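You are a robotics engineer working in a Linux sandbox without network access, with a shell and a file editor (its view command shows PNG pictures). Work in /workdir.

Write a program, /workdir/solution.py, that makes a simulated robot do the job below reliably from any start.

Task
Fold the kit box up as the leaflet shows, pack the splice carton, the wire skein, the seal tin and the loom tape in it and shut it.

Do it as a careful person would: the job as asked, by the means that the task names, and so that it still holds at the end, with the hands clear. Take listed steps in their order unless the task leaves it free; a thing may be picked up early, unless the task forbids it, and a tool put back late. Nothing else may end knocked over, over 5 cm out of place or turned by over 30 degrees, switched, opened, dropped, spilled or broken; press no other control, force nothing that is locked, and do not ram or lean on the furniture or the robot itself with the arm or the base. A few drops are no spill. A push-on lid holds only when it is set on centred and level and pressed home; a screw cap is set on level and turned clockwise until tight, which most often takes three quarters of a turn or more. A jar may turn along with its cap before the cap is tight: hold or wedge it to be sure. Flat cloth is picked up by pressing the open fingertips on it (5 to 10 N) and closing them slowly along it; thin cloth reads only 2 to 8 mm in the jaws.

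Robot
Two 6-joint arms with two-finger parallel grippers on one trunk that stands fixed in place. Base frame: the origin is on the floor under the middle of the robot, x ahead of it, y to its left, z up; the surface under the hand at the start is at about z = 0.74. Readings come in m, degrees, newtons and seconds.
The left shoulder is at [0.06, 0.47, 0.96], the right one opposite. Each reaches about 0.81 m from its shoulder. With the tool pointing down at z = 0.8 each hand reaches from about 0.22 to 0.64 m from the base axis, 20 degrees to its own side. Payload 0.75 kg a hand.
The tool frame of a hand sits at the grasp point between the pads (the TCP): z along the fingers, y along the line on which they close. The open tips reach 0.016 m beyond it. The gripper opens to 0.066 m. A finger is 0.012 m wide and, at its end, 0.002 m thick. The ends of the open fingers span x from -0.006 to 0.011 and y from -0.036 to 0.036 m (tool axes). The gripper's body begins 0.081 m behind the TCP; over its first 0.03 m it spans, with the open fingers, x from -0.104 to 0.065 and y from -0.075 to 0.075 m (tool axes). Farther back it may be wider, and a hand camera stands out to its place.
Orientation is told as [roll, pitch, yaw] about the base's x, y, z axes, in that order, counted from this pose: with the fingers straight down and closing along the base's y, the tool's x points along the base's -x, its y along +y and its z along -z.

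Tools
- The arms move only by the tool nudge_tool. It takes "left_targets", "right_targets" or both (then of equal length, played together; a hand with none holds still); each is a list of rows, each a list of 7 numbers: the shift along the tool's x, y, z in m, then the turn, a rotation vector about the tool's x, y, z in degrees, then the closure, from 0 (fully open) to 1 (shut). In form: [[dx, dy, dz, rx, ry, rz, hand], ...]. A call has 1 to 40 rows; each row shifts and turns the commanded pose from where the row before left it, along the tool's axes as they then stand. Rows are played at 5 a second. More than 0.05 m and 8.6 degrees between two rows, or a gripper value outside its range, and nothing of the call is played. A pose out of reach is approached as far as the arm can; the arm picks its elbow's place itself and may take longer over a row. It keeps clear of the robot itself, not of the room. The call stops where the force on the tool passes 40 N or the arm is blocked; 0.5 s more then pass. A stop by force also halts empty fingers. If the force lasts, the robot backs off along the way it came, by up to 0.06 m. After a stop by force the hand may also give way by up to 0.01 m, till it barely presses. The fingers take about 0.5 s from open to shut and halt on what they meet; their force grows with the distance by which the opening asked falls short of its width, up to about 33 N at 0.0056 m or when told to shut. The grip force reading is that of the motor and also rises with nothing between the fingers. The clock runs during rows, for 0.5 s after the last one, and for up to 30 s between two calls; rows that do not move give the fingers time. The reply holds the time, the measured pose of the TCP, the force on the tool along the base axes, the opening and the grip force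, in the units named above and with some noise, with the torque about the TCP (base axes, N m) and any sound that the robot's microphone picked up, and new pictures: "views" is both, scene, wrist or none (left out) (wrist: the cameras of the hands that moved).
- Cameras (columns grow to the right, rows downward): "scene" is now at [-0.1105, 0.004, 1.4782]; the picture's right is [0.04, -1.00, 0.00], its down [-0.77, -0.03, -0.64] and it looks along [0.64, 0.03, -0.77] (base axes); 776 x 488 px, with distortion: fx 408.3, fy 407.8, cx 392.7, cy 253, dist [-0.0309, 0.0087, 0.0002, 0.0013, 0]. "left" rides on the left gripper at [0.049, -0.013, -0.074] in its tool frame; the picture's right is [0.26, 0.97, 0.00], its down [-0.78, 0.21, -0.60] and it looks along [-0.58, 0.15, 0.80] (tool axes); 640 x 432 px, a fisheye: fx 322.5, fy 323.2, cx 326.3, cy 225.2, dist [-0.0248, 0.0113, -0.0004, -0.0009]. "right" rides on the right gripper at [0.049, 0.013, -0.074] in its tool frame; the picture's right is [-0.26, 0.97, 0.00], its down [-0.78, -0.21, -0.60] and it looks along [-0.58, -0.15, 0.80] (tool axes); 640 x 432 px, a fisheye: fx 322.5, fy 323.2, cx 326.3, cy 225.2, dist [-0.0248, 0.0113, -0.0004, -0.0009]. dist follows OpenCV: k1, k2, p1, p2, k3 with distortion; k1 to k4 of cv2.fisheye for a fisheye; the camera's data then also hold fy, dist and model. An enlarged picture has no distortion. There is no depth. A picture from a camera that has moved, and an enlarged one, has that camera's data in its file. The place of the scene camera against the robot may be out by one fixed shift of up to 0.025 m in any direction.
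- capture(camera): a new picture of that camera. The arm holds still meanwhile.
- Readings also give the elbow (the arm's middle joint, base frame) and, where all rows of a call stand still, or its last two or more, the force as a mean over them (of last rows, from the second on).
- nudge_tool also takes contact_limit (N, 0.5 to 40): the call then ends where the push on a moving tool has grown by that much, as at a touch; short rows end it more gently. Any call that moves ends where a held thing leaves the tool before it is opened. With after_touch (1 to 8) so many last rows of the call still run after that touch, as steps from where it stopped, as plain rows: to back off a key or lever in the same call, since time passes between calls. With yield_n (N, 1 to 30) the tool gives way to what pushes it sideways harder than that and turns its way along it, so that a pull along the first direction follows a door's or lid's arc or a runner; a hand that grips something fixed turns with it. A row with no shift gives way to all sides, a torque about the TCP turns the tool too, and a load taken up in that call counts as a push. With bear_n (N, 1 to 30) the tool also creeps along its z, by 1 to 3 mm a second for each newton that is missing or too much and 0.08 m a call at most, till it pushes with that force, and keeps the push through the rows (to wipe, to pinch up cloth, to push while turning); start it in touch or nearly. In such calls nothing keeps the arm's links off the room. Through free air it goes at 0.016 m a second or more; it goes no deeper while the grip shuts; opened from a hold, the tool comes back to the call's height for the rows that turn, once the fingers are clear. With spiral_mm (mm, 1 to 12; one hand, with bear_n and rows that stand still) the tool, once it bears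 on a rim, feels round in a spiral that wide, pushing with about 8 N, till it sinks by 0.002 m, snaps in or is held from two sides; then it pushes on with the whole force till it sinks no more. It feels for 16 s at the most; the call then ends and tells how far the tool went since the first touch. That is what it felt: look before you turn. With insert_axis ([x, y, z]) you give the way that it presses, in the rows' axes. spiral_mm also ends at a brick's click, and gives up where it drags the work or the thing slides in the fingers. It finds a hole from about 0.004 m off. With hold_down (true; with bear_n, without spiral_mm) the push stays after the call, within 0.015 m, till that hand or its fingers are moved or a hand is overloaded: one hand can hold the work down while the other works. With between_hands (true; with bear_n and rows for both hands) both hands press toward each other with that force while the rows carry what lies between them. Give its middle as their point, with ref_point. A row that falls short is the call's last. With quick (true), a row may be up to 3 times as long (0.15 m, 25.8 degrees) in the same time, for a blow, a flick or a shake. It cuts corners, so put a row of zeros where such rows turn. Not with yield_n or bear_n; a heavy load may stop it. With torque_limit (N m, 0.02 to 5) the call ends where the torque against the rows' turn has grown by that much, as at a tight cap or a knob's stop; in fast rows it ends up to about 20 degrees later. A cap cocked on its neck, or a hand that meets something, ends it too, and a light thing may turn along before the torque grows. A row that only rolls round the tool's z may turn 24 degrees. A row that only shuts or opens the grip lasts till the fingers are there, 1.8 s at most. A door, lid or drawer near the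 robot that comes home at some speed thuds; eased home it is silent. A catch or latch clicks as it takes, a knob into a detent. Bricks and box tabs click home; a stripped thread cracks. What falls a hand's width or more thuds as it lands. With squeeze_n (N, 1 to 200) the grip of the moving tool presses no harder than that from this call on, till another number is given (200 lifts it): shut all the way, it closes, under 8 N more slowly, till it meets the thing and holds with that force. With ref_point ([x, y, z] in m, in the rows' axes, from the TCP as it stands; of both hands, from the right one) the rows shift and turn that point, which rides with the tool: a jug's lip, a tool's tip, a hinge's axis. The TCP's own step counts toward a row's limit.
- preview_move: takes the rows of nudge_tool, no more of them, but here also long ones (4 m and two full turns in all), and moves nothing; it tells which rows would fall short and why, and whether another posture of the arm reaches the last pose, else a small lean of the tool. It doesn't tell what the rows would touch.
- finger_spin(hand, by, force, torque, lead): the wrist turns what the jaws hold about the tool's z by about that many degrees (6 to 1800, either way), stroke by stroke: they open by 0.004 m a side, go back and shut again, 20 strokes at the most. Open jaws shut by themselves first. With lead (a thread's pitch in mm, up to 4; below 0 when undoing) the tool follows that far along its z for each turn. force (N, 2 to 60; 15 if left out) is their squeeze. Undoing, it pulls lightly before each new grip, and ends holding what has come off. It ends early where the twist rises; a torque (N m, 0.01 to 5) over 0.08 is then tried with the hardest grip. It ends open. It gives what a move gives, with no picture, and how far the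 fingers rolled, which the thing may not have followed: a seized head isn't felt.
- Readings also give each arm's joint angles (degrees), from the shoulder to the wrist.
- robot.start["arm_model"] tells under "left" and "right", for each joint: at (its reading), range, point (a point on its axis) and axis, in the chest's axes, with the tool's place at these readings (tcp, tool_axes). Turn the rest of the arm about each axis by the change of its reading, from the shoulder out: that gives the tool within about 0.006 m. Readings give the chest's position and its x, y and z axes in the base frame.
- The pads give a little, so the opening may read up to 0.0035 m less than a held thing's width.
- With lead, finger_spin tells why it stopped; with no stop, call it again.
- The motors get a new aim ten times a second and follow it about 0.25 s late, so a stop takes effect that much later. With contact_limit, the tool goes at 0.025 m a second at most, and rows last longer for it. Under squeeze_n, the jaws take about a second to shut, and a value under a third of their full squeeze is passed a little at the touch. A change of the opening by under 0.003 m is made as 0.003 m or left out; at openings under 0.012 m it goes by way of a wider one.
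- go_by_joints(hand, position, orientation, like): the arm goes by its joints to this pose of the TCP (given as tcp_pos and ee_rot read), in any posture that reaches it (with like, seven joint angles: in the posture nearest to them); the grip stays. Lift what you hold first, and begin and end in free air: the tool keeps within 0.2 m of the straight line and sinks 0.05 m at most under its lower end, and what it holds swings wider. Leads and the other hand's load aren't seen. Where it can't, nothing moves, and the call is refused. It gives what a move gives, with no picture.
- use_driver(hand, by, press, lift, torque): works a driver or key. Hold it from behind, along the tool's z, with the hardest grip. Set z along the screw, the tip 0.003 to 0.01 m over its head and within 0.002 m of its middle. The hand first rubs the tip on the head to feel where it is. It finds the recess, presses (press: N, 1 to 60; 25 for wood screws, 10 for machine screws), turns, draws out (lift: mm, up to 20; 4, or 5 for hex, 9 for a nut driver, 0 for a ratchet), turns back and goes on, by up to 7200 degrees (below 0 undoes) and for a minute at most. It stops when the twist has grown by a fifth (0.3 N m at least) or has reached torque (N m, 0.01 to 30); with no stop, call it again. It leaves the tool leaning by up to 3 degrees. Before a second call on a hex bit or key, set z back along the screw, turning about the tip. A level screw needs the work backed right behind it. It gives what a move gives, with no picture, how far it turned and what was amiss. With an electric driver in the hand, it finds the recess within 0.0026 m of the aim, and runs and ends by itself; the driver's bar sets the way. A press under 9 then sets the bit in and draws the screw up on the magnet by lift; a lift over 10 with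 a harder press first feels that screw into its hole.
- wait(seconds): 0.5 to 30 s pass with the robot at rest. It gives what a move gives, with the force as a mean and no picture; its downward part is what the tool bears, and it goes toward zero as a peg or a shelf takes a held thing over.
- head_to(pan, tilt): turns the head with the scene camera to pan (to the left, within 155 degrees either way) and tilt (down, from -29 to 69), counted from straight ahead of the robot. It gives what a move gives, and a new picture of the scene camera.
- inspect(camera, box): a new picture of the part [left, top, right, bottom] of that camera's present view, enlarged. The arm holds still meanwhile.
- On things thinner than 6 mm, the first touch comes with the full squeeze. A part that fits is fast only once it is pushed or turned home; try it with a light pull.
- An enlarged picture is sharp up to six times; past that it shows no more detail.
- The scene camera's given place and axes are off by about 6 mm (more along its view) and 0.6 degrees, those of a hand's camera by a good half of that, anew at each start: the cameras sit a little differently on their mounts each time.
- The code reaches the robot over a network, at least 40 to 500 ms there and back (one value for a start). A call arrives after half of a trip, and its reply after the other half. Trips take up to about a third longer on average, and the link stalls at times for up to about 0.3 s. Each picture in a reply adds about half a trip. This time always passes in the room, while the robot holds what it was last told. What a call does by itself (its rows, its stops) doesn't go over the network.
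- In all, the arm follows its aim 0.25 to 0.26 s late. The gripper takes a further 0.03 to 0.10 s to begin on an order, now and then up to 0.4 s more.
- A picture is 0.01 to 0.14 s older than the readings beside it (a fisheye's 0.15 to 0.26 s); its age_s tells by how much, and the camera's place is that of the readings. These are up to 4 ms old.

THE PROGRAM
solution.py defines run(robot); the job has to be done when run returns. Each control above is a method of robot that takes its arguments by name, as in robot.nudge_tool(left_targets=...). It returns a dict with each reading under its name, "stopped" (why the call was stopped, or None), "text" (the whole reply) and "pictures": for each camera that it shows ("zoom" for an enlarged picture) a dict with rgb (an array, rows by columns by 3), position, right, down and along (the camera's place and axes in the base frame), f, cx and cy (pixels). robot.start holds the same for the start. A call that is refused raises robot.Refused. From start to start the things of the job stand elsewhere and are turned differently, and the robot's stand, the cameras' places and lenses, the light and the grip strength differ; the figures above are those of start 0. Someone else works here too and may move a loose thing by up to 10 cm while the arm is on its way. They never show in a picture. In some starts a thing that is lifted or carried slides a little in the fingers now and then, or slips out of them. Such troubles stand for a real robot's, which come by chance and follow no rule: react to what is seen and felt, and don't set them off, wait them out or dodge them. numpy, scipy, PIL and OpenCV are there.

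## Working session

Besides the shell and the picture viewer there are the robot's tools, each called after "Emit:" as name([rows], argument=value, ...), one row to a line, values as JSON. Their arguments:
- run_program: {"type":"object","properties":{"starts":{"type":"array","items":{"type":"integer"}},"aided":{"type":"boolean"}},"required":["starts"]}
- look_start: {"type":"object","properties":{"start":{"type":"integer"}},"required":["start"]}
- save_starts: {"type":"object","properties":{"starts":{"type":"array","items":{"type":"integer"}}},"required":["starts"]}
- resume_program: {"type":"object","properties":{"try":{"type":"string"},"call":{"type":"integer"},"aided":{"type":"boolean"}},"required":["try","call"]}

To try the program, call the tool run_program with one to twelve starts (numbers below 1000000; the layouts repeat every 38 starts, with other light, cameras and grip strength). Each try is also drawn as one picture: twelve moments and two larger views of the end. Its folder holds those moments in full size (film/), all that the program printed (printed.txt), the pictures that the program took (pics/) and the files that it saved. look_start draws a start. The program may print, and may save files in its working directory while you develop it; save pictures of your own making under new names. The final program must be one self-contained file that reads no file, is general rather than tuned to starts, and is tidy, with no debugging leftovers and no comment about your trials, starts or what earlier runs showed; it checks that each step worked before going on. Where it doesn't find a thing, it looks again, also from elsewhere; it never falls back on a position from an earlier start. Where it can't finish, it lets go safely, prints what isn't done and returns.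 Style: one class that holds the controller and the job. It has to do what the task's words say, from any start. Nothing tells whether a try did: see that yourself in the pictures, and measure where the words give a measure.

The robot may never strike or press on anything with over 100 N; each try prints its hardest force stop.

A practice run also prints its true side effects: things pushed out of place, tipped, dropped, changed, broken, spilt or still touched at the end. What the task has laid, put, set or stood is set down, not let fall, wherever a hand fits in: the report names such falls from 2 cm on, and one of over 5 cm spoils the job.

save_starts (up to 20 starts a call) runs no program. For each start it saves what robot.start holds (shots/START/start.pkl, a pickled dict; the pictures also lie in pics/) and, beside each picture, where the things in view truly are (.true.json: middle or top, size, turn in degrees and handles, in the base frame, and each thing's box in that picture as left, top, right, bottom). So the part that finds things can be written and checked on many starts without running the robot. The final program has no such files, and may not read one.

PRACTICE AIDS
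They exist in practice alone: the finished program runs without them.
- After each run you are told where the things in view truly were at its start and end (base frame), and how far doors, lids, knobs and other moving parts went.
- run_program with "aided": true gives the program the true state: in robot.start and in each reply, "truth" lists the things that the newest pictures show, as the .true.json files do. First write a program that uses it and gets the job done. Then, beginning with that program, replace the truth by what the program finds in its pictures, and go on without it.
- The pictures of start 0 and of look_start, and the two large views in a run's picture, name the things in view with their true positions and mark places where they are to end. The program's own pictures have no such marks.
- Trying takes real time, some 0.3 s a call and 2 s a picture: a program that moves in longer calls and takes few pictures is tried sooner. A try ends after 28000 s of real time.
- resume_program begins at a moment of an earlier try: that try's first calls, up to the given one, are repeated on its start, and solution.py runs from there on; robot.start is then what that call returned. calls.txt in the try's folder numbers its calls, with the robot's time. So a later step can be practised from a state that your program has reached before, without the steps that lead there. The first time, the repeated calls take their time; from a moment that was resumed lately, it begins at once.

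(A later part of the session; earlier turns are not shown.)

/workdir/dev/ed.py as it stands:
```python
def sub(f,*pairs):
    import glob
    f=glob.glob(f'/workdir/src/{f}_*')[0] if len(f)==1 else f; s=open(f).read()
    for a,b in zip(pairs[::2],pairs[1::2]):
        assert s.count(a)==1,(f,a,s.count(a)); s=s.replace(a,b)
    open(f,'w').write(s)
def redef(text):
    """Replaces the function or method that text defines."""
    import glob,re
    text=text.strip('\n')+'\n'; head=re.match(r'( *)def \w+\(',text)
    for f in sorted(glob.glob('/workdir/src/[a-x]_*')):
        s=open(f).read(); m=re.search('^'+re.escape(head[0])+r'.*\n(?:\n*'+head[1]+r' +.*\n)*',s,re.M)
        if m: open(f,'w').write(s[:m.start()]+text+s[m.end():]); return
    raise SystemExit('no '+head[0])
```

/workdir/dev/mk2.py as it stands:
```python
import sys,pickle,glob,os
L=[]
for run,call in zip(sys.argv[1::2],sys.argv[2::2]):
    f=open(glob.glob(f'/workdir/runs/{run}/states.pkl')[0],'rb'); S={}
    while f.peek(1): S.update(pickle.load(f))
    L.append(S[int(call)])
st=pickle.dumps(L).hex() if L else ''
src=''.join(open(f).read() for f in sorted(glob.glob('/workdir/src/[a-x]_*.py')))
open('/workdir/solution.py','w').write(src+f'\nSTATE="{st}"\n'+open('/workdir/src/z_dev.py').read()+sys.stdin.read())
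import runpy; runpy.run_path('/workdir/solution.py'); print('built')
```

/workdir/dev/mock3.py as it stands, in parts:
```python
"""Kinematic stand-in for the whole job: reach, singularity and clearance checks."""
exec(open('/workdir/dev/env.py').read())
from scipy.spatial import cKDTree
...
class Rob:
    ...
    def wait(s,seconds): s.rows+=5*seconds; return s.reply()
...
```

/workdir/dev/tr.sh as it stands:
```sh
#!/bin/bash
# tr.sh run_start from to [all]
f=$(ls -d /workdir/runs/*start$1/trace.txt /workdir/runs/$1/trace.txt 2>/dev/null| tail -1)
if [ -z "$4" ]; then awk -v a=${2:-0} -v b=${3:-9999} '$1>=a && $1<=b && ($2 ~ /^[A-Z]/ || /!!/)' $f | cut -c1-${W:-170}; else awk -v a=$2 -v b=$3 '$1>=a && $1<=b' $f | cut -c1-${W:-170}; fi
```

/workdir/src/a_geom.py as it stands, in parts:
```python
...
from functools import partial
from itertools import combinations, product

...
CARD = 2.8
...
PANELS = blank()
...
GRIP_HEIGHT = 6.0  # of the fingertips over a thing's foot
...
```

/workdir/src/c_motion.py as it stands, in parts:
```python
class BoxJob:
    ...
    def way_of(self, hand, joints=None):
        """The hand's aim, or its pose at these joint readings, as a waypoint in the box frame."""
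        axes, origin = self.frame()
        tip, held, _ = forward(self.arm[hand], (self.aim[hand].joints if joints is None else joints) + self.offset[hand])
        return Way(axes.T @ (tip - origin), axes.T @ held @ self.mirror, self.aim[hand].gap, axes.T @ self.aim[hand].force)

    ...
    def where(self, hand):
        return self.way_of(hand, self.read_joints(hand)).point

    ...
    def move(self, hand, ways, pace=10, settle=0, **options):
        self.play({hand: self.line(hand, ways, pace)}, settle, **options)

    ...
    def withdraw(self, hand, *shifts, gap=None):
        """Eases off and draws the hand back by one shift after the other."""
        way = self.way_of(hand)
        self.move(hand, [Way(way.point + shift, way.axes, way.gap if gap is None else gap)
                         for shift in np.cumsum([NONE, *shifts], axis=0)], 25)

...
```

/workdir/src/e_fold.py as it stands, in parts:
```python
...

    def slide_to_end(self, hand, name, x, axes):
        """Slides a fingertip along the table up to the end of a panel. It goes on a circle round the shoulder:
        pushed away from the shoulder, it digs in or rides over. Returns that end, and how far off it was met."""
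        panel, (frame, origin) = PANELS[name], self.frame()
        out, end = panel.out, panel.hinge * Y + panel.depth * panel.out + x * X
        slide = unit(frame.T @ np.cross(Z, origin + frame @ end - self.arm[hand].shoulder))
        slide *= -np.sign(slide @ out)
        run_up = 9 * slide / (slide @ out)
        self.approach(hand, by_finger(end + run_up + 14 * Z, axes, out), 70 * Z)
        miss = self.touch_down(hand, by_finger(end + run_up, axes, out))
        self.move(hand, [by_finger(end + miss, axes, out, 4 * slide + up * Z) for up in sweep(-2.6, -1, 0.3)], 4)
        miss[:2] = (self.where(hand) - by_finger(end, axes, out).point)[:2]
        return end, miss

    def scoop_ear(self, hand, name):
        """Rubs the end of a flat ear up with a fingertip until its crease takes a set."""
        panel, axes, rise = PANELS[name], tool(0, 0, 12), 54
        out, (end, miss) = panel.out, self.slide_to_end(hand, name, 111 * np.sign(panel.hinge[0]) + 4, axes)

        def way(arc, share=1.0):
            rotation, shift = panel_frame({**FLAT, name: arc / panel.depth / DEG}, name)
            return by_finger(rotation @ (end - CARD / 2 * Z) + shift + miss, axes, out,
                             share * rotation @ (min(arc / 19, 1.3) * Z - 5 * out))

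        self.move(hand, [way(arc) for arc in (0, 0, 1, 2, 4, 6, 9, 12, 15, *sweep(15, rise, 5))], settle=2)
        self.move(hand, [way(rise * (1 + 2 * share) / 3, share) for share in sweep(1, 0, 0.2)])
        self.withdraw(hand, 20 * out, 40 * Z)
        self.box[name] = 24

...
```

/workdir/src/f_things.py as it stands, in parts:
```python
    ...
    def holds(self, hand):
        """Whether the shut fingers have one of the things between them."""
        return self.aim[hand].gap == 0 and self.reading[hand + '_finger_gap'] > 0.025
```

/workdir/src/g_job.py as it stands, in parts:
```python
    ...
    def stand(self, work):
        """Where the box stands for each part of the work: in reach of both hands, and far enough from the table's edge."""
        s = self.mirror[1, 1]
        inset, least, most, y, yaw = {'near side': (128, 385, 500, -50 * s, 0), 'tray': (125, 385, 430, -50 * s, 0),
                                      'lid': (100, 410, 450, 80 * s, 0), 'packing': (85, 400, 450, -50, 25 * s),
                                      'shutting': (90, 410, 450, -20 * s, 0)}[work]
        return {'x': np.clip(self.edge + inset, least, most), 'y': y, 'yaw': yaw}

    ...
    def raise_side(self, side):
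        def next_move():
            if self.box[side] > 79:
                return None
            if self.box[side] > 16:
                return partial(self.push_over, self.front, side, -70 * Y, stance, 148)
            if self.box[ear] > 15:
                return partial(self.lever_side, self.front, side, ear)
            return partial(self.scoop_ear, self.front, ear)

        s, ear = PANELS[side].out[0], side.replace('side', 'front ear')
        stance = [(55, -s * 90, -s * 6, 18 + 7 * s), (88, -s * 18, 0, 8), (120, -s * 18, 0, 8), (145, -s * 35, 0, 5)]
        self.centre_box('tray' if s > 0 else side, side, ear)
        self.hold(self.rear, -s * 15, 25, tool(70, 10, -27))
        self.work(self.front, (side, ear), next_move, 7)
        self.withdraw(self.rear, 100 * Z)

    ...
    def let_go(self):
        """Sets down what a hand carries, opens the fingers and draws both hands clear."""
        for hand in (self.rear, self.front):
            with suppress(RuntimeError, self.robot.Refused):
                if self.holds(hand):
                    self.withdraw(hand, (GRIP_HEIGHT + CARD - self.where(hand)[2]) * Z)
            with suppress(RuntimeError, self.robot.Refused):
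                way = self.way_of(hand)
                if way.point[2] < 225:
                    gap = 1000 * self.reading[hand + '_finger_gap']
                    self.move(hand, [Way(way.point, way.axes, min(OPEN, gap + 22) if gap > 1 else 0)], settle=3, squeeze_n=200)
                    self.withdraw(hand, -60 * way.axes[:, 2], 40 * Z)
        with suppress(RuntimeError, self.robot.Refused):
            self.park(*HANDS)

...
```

```bash
cd /workdir && cat > dev/scoops.py <<'E'
import glob,sys,re
for p in sys.argv[1:]:
  for f in sorted(glob.glob(f'/workdir/runs/{p}_*/trace.txt')):
    L=open(f).read().split('\n')
    for i,l in enumerate(L):
        if 'DO scoop_ear' in l:
            seg=[]
            for m in L[i+1:]:
                seg.append(m)
                if ' LOOK ' in m: break
            g=lambda k:[' '.join(x.split()[3:6]) for x in seg if k in x]
            if not g('slide_t'): continue
            print(f.split('/')[-2].replace('start','').ljust(7),l.split()[3][:4].ljust(4),'|',g('touch_d')[-1].ljust(32),'|',g('slide_t')[-1].ljust(32),'|',g('scoop_e')[0].split()[1].ljust(9),'|',' '.join(seg[-1].split()[3:5]),seg[-1].split()[-1])
E
python3 dev/scoops.py 093 100 103 104 | sort -k2,2 -s
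```

```text
093_6   far  | 119,-128,6 e-2,1,6 F-5,-3,9      | 111,-119,7 e-3,0,0 F4,-6,-1      | e-4,2,0   | X=430(+0) Y=-44(+2) ffE=16(-2)
093_8   far  | 120,-129,5 e0,0,4 F-6,-2,11      | 113,-120,6 e-2,0,1 F1,-6,0       | e1,2,0    | X=406(-5) Y=-51(-1) ffE=20(-0)
100_5   far  | 120,-131,5 e-1,-1,5 F-8,-6,10    | 113,-121,6 e-2,1,1 F3,-5,-2      | e0,2,2    | X=388(-0) Y=-49(-6) ffE=21(-1)
093_6   near | -97,-127,7 e2,2,6 F-4,-2,12      | -107,-119,8 e-2,-1,1 F-1,-6,-1   | e-7,8,0   | X=476(+0) Y=-47(+3) nfE=3(-1)
093_6   near | -99,-129,7 e0,1,6 F-6,-7,19      | -113,-117,7 e-6,3,0 F0,-6,0      | e-7,7,-3  | X=477(+1) Y=-45(+2) nfE=27(+0)
093_8   near | -95,-130,7 e1,-1,6 F-5,-8,24     | -113,-119,7 e-7,2,0 F1,-2,-1     | e1,0,-1   | X=403(-5) Y=-50(-0) nfE=24(+2)
100_5   near | -95,-130,7 e0,-1,6 F-3,-6,21     | -116,-120,7 e-9,1,0 F0,-2,-1     | e-1,1,0   | X=384(-1) Y=-49(-6) nfE=20(-2)
093_11  far  | 122,-128,7 e2,1,6 F-6,4,12       | 118,-119,7 e1,0,0 F3,5,-1        | e1,2,0    | X=389(-0) Y=53(+1) ffE=18(-2)
093_17  far  | 117,-129,7 e-2,1,6 F-9,-6,14     | 112,-118,8 e-1,1,1 F1,-6,-2      | e0,0,-2   | X=417(-2) Y=-50(-2) ffE=16(-2)
093_23  far  | 120,-129,7 e0,1,6 F-15,-8,19     | 114,-119,8 e-1,1,1 F0,-7,-2      | e1,2,-1   | X=418(+4) Y=-46(+7) ffE=22(+0)
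093_30  far  | 121,-129,7 e1,0,6 F-5,-3,12      | 116,-121,8 e0,-1,2 F0,-8,0       | e0,0,-2   | X=398(-1) Y=-43(+4) ffE=16(-1)
100_15  far  | 119,-129,7 e-1,1,6 F-8,-5,14     | 112,-118,8 e-2,2,1 F0,-8,0       | e-14,18,-4 | X=387(+4) Y=-43(+6) ffE=4(-0)
100_15  far  | 118,-130,7 e-2,-1,6 F-6,-4,12    | 109,-117,9 e-4,4,2 F-2,-8,0      | e-16,13,-5 | X=387(+4) Y=-42(+5) ffE=30(-2)
100_21  far  | 121,-128,7 e1,1,6 F-5,-4,13      | 115,-120,8 e-2,-1,1 F1,-6,-1     | e-1,2,1   | X=390(+6) Y=-47(+1) ffE=20(-2)
100_29  far  | 119,-128,9 e-1,1,5 F-5,-3,10     | 111,-119,9 e-2,0,0 F0,-6,0       | e-14,16,-4 | X=385(+0) Y=-55(-0) ffE=7(-0)
100_29  far  | 119,-130,8 e-2,-1,5 F-4,-4,10    | 111,-117,9 e-3,4,1 F2,-4,0       | e-15,13,-5 | X=385(+0) Y=-55(-0) ffE=30(-2)
100_33  far  | 118,-130,8 e-2,-1,4 F-6,-4,10    | 112,-118,8 e-1,2,1 F1,-6,-1      | e0,1,0    | X=410(-3) Y=-52(+3) ffE=20(-1)
100_49  far  | 120,-126,7 e0,3,6 F-4,3,10       | 116,-120,8 e1,-3,1 F2,7,-1       | e0,2,-1   | X=396(-1) Y=59(+1) ffE=20(-2)
103_46  far  | 120,-129,5 e-1,0,5 F-5,-2,10     | 112,-120,6 e-2,0,1 F3,-5,-1      | e-1,2,1   | X=404(-6) Y=-50(+0) ffE=19(+0)
104_38  far  | 119,-130,6 e-1,-1,6 F-10,-6,16   | 111,-119,7 e-3,2,1 F2,-5,-1      | e0,1,0    | X=394(-2) Y=-47(-2) ffE=16(-1)
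104_40  far  | 120,-127,7 e0,2,6 F-4,-2,10      | 115,-119,8 e0,0,2 F0,-6,0        | e-15,17,-4 | X=396(-0) Y=-60(-4) ffE=6(-1)
104_40  far  | 119,-128,7 e-1,1,6 F-5,-3,10     | 110,-116,8 e-4,3,1 F-1,-6,-1     | e-13,15,-2 | X=396(-0) Y=-59(-3) ffE=30(-3)
104_42  far  | 122,-129,8 e1,1,4 F-4,-2,7       | 114,-119,8 e-3,1,0 F-1,-7,-1     | e-13,15,-2 | X=390(+2) Y=-47(+2) ffE=9(-0)
104_42  far  | 122,-129,7 e2,0,6 F-6,-3,11      | 112,-115,9 e-4,4,2 F1,-4,-1      | e-12,14,-2 | X=390(+3) Y=-46(+2) ffE=30(-3)
104_44  far  | 120,-128,6 e0,1,6 F-5,-2,11      | 113,-118,7 e-2,1,1 F1,-7,-1      | e0,0,-1   | X=424(-1) Y=-48(+3) ffE=16(-0)
104_60  far  | 119,-129,7 e-2,0,6 F-7,-5,14     | 111,-121,8 e-2,0,1 F2,-6,-1      | e-1,2,0   | X=386(+6) Y=-46(-2) ffE=20(-1)
104_63  far  | 123,-130,7 e2,0,6 F-4,-3,11      | 115,-119,9 e-2,2,2 F1,-4,-1      | e-12,14,-4 | X=387(+3) Y=-44(+3) ffE=8(-1)
104_63  far  | 123,-130,7 e2,-1,6 F-6,-3,12     | 115,-117,10 e-2,3,3 F0,-5,-1     | e-12,11,-7 | X=387(+3) Y=-44(+3) ffE=28(-1)
093_11  near | -97,-130,7 e0,0,6 F-7,9,28       | -114,-118,7 e-8,3,0 F0,2,-1      | e0,1,-2   | X=386(-0) Y=52(+1) nfE=19(-4)
093_17  near | -97,-128,7 e0,1,6 F-6,-7,24      | -112,-118,7 e-6,1,0 F0,-4,-1     | e0,0,-1   | X=415(-0) Y=-50(-1) nfE=20(-2)
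093_23  near | -96,-131,7 e1,-2,6 F-9,-13,31    | -112,-119,7 e-5,3,-1 F0,-4,0     | e0,1,-2   | X=415(+4) Y=-46(+7) nfE=22(+2)
093_30  near | -94,-131,6 e3,-2,5 F-4,-6,20     | -109,-120,6 e-5,2,0 F1,-4,-1     | e0,-1,-1  | X=398(-1) Y=-45(+5) nfE=20(-2)
100_15  near | -95,-131,6 e2,-1,6 F-4,-8,24     | -111,-120,6 e-6,1,-1 F1,-2,-1    | e-2,0,-1  | X=382(+4) Y=-44(+6) nfE=23(+1)
100_21  near | -94,-130,7 e2,-1,6 F-5,-9,28     | -113,-119,7 e-8,3,0 F-1,-3,0     | e0,0,-2   | X=387(+5) Y=-46(+2) nfE=22(+0)
100_29  near | -98,-129,8 e-1,0,4 F-3,-7,20     | -116,-120,8 e-8,0,0 F2,-4,-1     | e-6,3,-1  | X=382(-0) Y=-56(+0) nfE=9(+2)
100_29  near | -94,-127,8 e2,2,4 F0,-4,13       | -108,-118,8 e-3,1,0 F0,-8,0      | e-5,3,-1  | X=382(-1) Y=-55(+0) nfE=26(-1)
100_33  near | -97,-129,7 e1,0,4 F-4,-5,19      | -113,-117,8 e-6,3,0 F0,-4,0      | e0,1,-1   | X=408(-5) Y=-51(+3) nfE=24(+2)
100_49  near | -98,-130,7 e-2,-1,6 F-4,6,20     | -116,-120,7 e-7,1,0 F3,2,-1      | e-6,1,-1  | X=396(-1) Y=61(+1) nfE=-0(-1)
100_49  near | -97,-131,7 e-1,-2,6 F-7,9,26     | -117,-120,7 e-8,2,0 F1,1,-1      | e-5,-1,-4 | X=395(-1) Y=60(+0) nfE=20(-2)
103_46  near | -98,-130,7 e-1,-1,6 F-5,-4,19    | -119,-120,8 e-11,1,0 F0,-3,-2    | e-5,3,1   | X=404(-5) Y=-49(+0) nfE=18(+3)
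104_38  near | -96,-129,7 e1,0,6 F-4,-6,20      | -113,-121,7 e-7,-1,0 F1,-3,-2    | e0,0,0    | X=391(-2) Y=-48(-2) nfE=18(-1)
104_40  near | -96,-131,8 e1,-1,4 F-4,-4,16     | -113,-120,8 e-7,2,0 F0,-4,-1     | e0,0,-1   | X=394(-1) Y=-59(-4) nfE=22(-1)
104_42  near | -93,-130,8 e2,-1,4 F-3,-6,19     | -112,-120,7 e-7,1,0 F0,-4,-1     | e0,-1,-3  | X=389(+2) Y=-46(+2) nfE=20(-2)
104_44  near | -99,-128,7 e0,1,6 F-5,-6,18      | -111,-118,7 e-4,1,1 F2,-5,-1     | e-1,2,-1  | X=475(-1) Y=-46(+2) nfE=24(+1)
104_60  near | -93,-128,10 e2,2,6 F-5,-9,26     | -112,-110,12 e-7,9,2 F-1,-1,-1   | e-3,4,-3  | X=385(+6) Y=-47(-2) nfE=0(+0)
104_60  near | -93,-128,10 e3,1,6 F-6,-8,27     | -111,-112,12 e-7,7,2 F0,-1,0     | e-3,4,-2  | X=385(+6) Y=-47(-2) nfE=0(+0)
104_60  near | -93,-127,10 e3,2,6 F-5,-8,30     | -111,-111,12 e-7,8,2 F0,-2,0     | e-2,3,-4  | X=385(+6) Y=-47(-2) nfE=0(+0)
104_60  near | -94,-130,10 e2,-1,6 F-6,-8,23    | -115,-117,10 e-10,4,0 F1,0,-1    | e-3,3,0   | X=385(+6) Y=-47(-1) nfE=0(+0)
104_60  near | -93,-128,10 e2,1,6 F-4,-5,21     | -115,-114,11 e-10,5,1 F-1,0,-2   | e-4,2,-1  | X=385(+6) Y=-47(-2) nfE=0(+0)
104_60  near | -96,-129,7 e0,0,4 F-2,-1,11      | -116,-118,7 e-9,2,0 F0,-3,-2     | e-4,4,1   | X=385(+6) Y=-47(-2) nfE=22(+3)
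104_63  near | -97,-128,7 e-1,1,4 F-2,-3,12     | -112,-121,7 e-4,-2,0 F1,-6,-1    | e-7,4,0   | X=387(+3) Y=-46(+3) nfE=18(+2)
```

```bash
cd /workdir && grep -h "out of reach" runs/{093,100,103,104}_*/trace.txt | cut -c1-380; grep CAL runs/104_start60/trace.txt;  W=150 dev/tr.sh 104_start63 146 172 a; W=150 dev/tr.sh 104_start42 17 40 a
```

```text
64   hold r 30,210,5 e0,0,2 F1,-1,6 g0.0 !!["right hand out of reach, approached as far as the arm can: row 8 (row 8: the arm would meet the robot's body; short by 0.005 m and 1.0 degrees)"] | 
77   hold r 28,207,6 e-2,-3,3 F0,-1,6 g0.0 !!["right hand out of reach, approached as far as the arm can: row 8 (row 8: the arm would meet the robot's body; short by 0.003 m and 1.0 degrees)"] | 
90   hold r 28,206,5 e-2,-4,2 F0,0,1 g0.0 !!["right hand out of reach, approached as far as the arm can: row 8 (row 8: the arm would meet the robot's body; short by 0.003 m and 0.0 degrees)"] | 
103   hold r 29,209,5 e-1,-1,2 F1,-2,4 g0.0 !!["right hand out of reach, approached as far as the arm can: row 8 (row 8: the arm would meet the robot's body; short by 0.004 m and 1.0 degrees)"] | 
121   hold r 28,207,5 e-2,-3,2 F0,1,2 g0.0 !!["right hand out of reach, approached as far as the arm can: row 8 (row 8: the arm would meet the robot's body; short by 0.004 m and 1.0 degrees)"] | 
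134   hold r 29,210,5 e-1,0,2 F0,0,5 g0.0 !!["right hand out of reach, approached as far as the arm can: row 8 (row 8: the arm would meet the robot's body; short by 0.004 m and 1.0 degrees)"] | 
147   hold r 28,207,5 e-2,-3,2 F0,0,3 g0.0 !!["right hand out of reach, approached as far as the arm can: row 8 (row 8: the arm would meet the robot's body; short by 0.004 m and 0.0 degrees)"] | 
160   hold r 28,208,5 e-2,-2,2 F-1,1,3 g0.0 !!["right hand out of reach, approached as far as the arm can: row 9 (row 9: the arm would meet the robot's body; short by 0.005 m and 1.0 degrees)"] | 
164   approac r -117,-154,27 e1,-1,6 F-1,0,2 g39.8 !!["right hand out of reach, approached as far as the arm can: row 2 (row 2: the arm would meet the robot's body; short by 0.005 m and 0.0 degrees)"] | 
165   lever_s r -117,-109,27 e2,2,7 F0,-1,1 g14.0 !!["right hand out of reach, approached as far as the arm can: row 7 (row 7: the arm would meet the robot's body; short by 0.008 m and 0.0 degrees)"] | nfE=47
181   approac r -118,-68,20 e1,3,8 F0,1,2 g56.0 !!["right hand out of reach, approached as far as the arm can: row 4 (row 4: the arm would meet the robot's body; short by 0.006 m and 0.0 degrees)"] | 
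14 CAL edge 246.0 leaflet 636.0 {'left': array([-0.8,  0.1,  0.1,  0.8, -3.1, -2.8]), 'right': array([-1.5,  0.1, -0.4,  1.9,  1.1, -1.6])} [-19.2  -9.3  16.    0.1   0.2  -0.7]
146   park l 31,471,235 e-1,1,-5 F0,0,-2 g0.0 | 
147 LOOK 0.003 X=388(+3) Y=-46(+3) YA=-0(+0) fS=88 nS=86 ffE=-4(+0) nfE=-8(-0) fbE=-11(+2) nbE=-14
148   approac r 0,-51,104 e0,-1,-1 F-1,-2,1 g0.0 | 
149   approac r 2,-49,15 e2,1,0 F0,1,1 g0.0 | 
150   hold r 3,-49,4 e3,1,2 F4,4,17 g0.0 | 
151 LOOK 0.003 X=388(+3) Y=-46(+3) YA=-0(+0) fbE=-11(+2) nbE=-13(+2) fS=88(+2) nS=86(-1)
151 DO push_ear far back ear
152   approac l 122,129,108 e0,0,-1 F-2,2,0 g0.0 | 
153   approac l 121,129,31 e-1,-1,1 F1,1,1 g0.0 | 
154   push_ea l 84,137,30 e1,-3,-1 F6,-4,-2 g0.0 | fbE=22 fS=95
155   push_ea l 107,90,35 e40,36,4 F-4,16,10 g0.0 | fbE=15 fS=94 ffE=-4 X=388 Y=-53 YA=-3
155 TROUBLE the far back ear is caught
156 PIC | 
157   let_go l 108,90,35 e41,36,4 F1,13,10 g0.0 | 
158   withdra l 57,70,126 e2,2,-2 F0,-1,-2 g0.0 | fS=86 fbE=5
159   let_go r 3,-48,7 e3,2,4 F-1,-1,-1 g0.0 | 
160   withdra r -7,-75,94 e2,0,-2 F0,0,-1 g0.0 | 
161   park l 32,474,237 e-1,4,-3 F2,-1,0 g0.0 r 42,-367,239 e-1,2,-3 F-2,0,0 g0.0 | 
161 STEP turning the back ears in t=326
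162 LOOK 0.004 X=392(+3) Y=-50(+3) YA=-2(+0) fS=89(+3) nS=86 ffE=-4(+0) nfE=-8(-0) fbE=5 nbE=-14
163   approac r 1,-50,105 e1,0,0 F-2,-2,0 g0.0 | 
164   approac r 1,-49,15 e1,1,0 F0,0,0 g0.0 | 
165   hold r 1,-49,4 e1,1,2 F5,4,16 g0.0 | 
166 LOOK 0.003 X=392(+3) Y=-49(+3) YA=-2(+1) fbE=4(-0) nbE=-14(+1) fS=89(+3) nS=86(-1)
166 DO push_ear far back ear
167   approac l 110,138,106 e-1,2,-4 F-2,2,1 g0.0 | 
167 trim left [ 0.3 -0.2  1.  -0.6 -0.8  0.8]
168   approac l 112,136,32 e2,0,2 F0,0,1 g0.0 | 
169   push_ea l 71,129,30 e0,-6,0 F4,-3,-2 g0.0 | fbE=43 fS=93
170   push_ea l 73,57,35 e6,3,4 F-4,4,0 g0.0 | fbE=155 fS=77
172   push_ea l 60,125,32 e3,0,2 F4,-3,-2 g0.0 | fbE=88
17 THINGS rton [ 331.8 -352.     6.5] tape [ 328.7 -516.5  612.1]  tin [ 542.3 -401.2  802.4] kein [414.5 385.    7.7]
17 DO carry splice carton
18   aim_at r 38,-288,95 e1,1,-1 F0,-1,0 g66.0 | 
18 SEE 90 [ 331.1 -351.9    6.1]
19   aim_at r 37,-290,37 e1,-1,1 F0,1,2 g66.0 | 
19 SEE 30 [ 331.1 -351.7    6.1]
19 AIM splice carton [ 331.1 -351.7    6.1] [([0.328, -0.353, 0.75], 6.0)] -> [  68.7 -336.7    6. ] lean 0
20   carry r 38,-288,7 e1,1,1 F1,0,1 g66.0 | 
21   carry r 36,-289,6 e0,0,0 F-1,-1,2 g41.1 | 
22   carry r 70,-336,30 e1,1,0 F2,1,-2 g41.9 | 
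23   carry r 71,-335,31 e0,0,0 F1,0,0 g26.4 !!['stopped in row 1 (right hand): the held thing left the tool; the commanded pose is now the measured on
23 TROUBLE a move was cut short (stopped in row 1 (right hand): the held thing left the tool; the commanded pose is now the measured one)
24 PIC | 
25   withdra r 72,-336,20 e0,0,0 F-2,0,0 g6.0 !!['stopped in row 2 (right hand): the force on the tool passed its limit at 52 N (the readings are from
26   let_go r 72,-336,20 e0,0,0 F1,0,1 g28.1 | 
27   withdra r 68,-336,120 e-3,0,0 F2,1,-2 g28.1 | 
28   park r 146,-315,239 e-2,0,-3 F-3,0,-1 g28.1 | 
28 STEP making room t=64
31 THINGS rton [ 346.3 -407.8  161.6] tape [ 328.7 -516.5  675. ]  tin [ 542.3 -401.2  801.6] kein [414.5 385.    7.7]
31 DO carry wire skein
32   aim_at l -137,435,98 e0,2,2 F0,0,1 g66.0 | 
32 trim left [ 0.2 -0.2 -0.2  0.3  0.3  0.2]
32 SEE 90 [414.5 386.4 187.6]
33   aim_at l -136,435,35 e2,1,-1 F1,0,0 g66.0 | 
33 SEE 30 [414.3 386.4   8. ]
33 AIM wire skein [414.3 386.4   8. ] [([0.417, 0.386, 0.749], -172.0)] -> [ 51.1 499.9   6. ] lean 0
34   carry l -137,434,6 e1,1,0 F0,0,1 g66.0 | 
35   carry l -138,435,5 e0,1,-1 F0,1,4 g45.2 | 
36   carry l 49,499,28 e-2,-1,-2 F-5,0,0 g45.2 | 
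36 trim left [-0.1  0.   0.4  0.1 -0.1  0.1]
37   carry l 50,500,5 e-1,0,-1 F-4,1,5 g45.2 | 
38   carry l 52,500,6 e1,0,0 F2,0,-1 g55.2 | 
39   withdra l 51,500,81 e0,0,0 F1,0,-2 g55.2 | 
40   park l -143,468,240 e0,-1,0 F2,0,0 g55.2 | 
40 STEP raising the far side t=84
```

```bash
cd /workdir && cat > /tmp/e.py <<'E'
import sys; sys.path.insert(0,'/workdir/dev')
from ed import *
sub('a',"from itertools import combinations, product","from itertools import combinations, cycle, product")
sub('e',"def scoop_ear(self, hand, name):","def scoop_ear(self, hand, name, x):",
"111 * np.sign(panel.hinge[0]) + 4, axes)","x, axes)",
"run_up = 9 * slide","run_up = 8.5 * slide")
sub('g',"return partial(self.scoop_ear, self.front, ear)","return partial(self.scoop_ear, self.front, ear, 2 + s * next(spots))",
"        s, ear = PANELS[side].out[0], side.replace('side', 'front ear')\n","        s, ear, spots = PANELS[side].out[0], side.replace('side', 'front ear'), cycle((113, 113, 118, 110))\n",
"(128, 385, 500, -50 * s, 0), 'tray': (125, 385, 430","(128, 395, 500, -50 * s, 0), 'tray': (125, 395, 430",
"""                if self.holds(hand):
                    self.withdraw(hand, (GRIP_HEIGHT + CARD - self.where(hand)[2]) * Z)
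""","""                self.wait(1)
                if self.holds(hand):
                    way = self.way_of(hand)
                    self.move(hand, [way._replace(point=np.r_[way.point[:2], GRIP_HEIGHT + CARD])], contact_limit=10)
""")
E
python3 /tmp/e.py; echo 'def run(robot): Dev(robot).go(patience=4)' | python3 dev/mk2.py && python3 dev/mock3.py 0 1 3 7 | tail -4; python3 dev/looks.py 104_38/377
```

```text
built
0 e=240 l=630 774s ok set rton [ 612 -408]; set kein [627 437]; set tape [ 342 -399]; leave_box:item tin 3
1 e=234 l=627 753s ok set kein [627 405]; set tape [ 549 -399]; leave_box:item tin 3
3 e=228 l=621 770s ok set kein [627 417]; set tape [ 342 -399]; set  tin [ 582 -399]; leave_box:item tin 3
7 e=294 l=630 771s ok set rton [ 633 -453]; set tape [ 627 -357]; set  tin [ 627 -270]
104_38/377 0.034 1.2s X=410(-1) Y=-48(-2) YA=26(+0) bW=25(-9) LI=22(+12) FL=38(-14)
```

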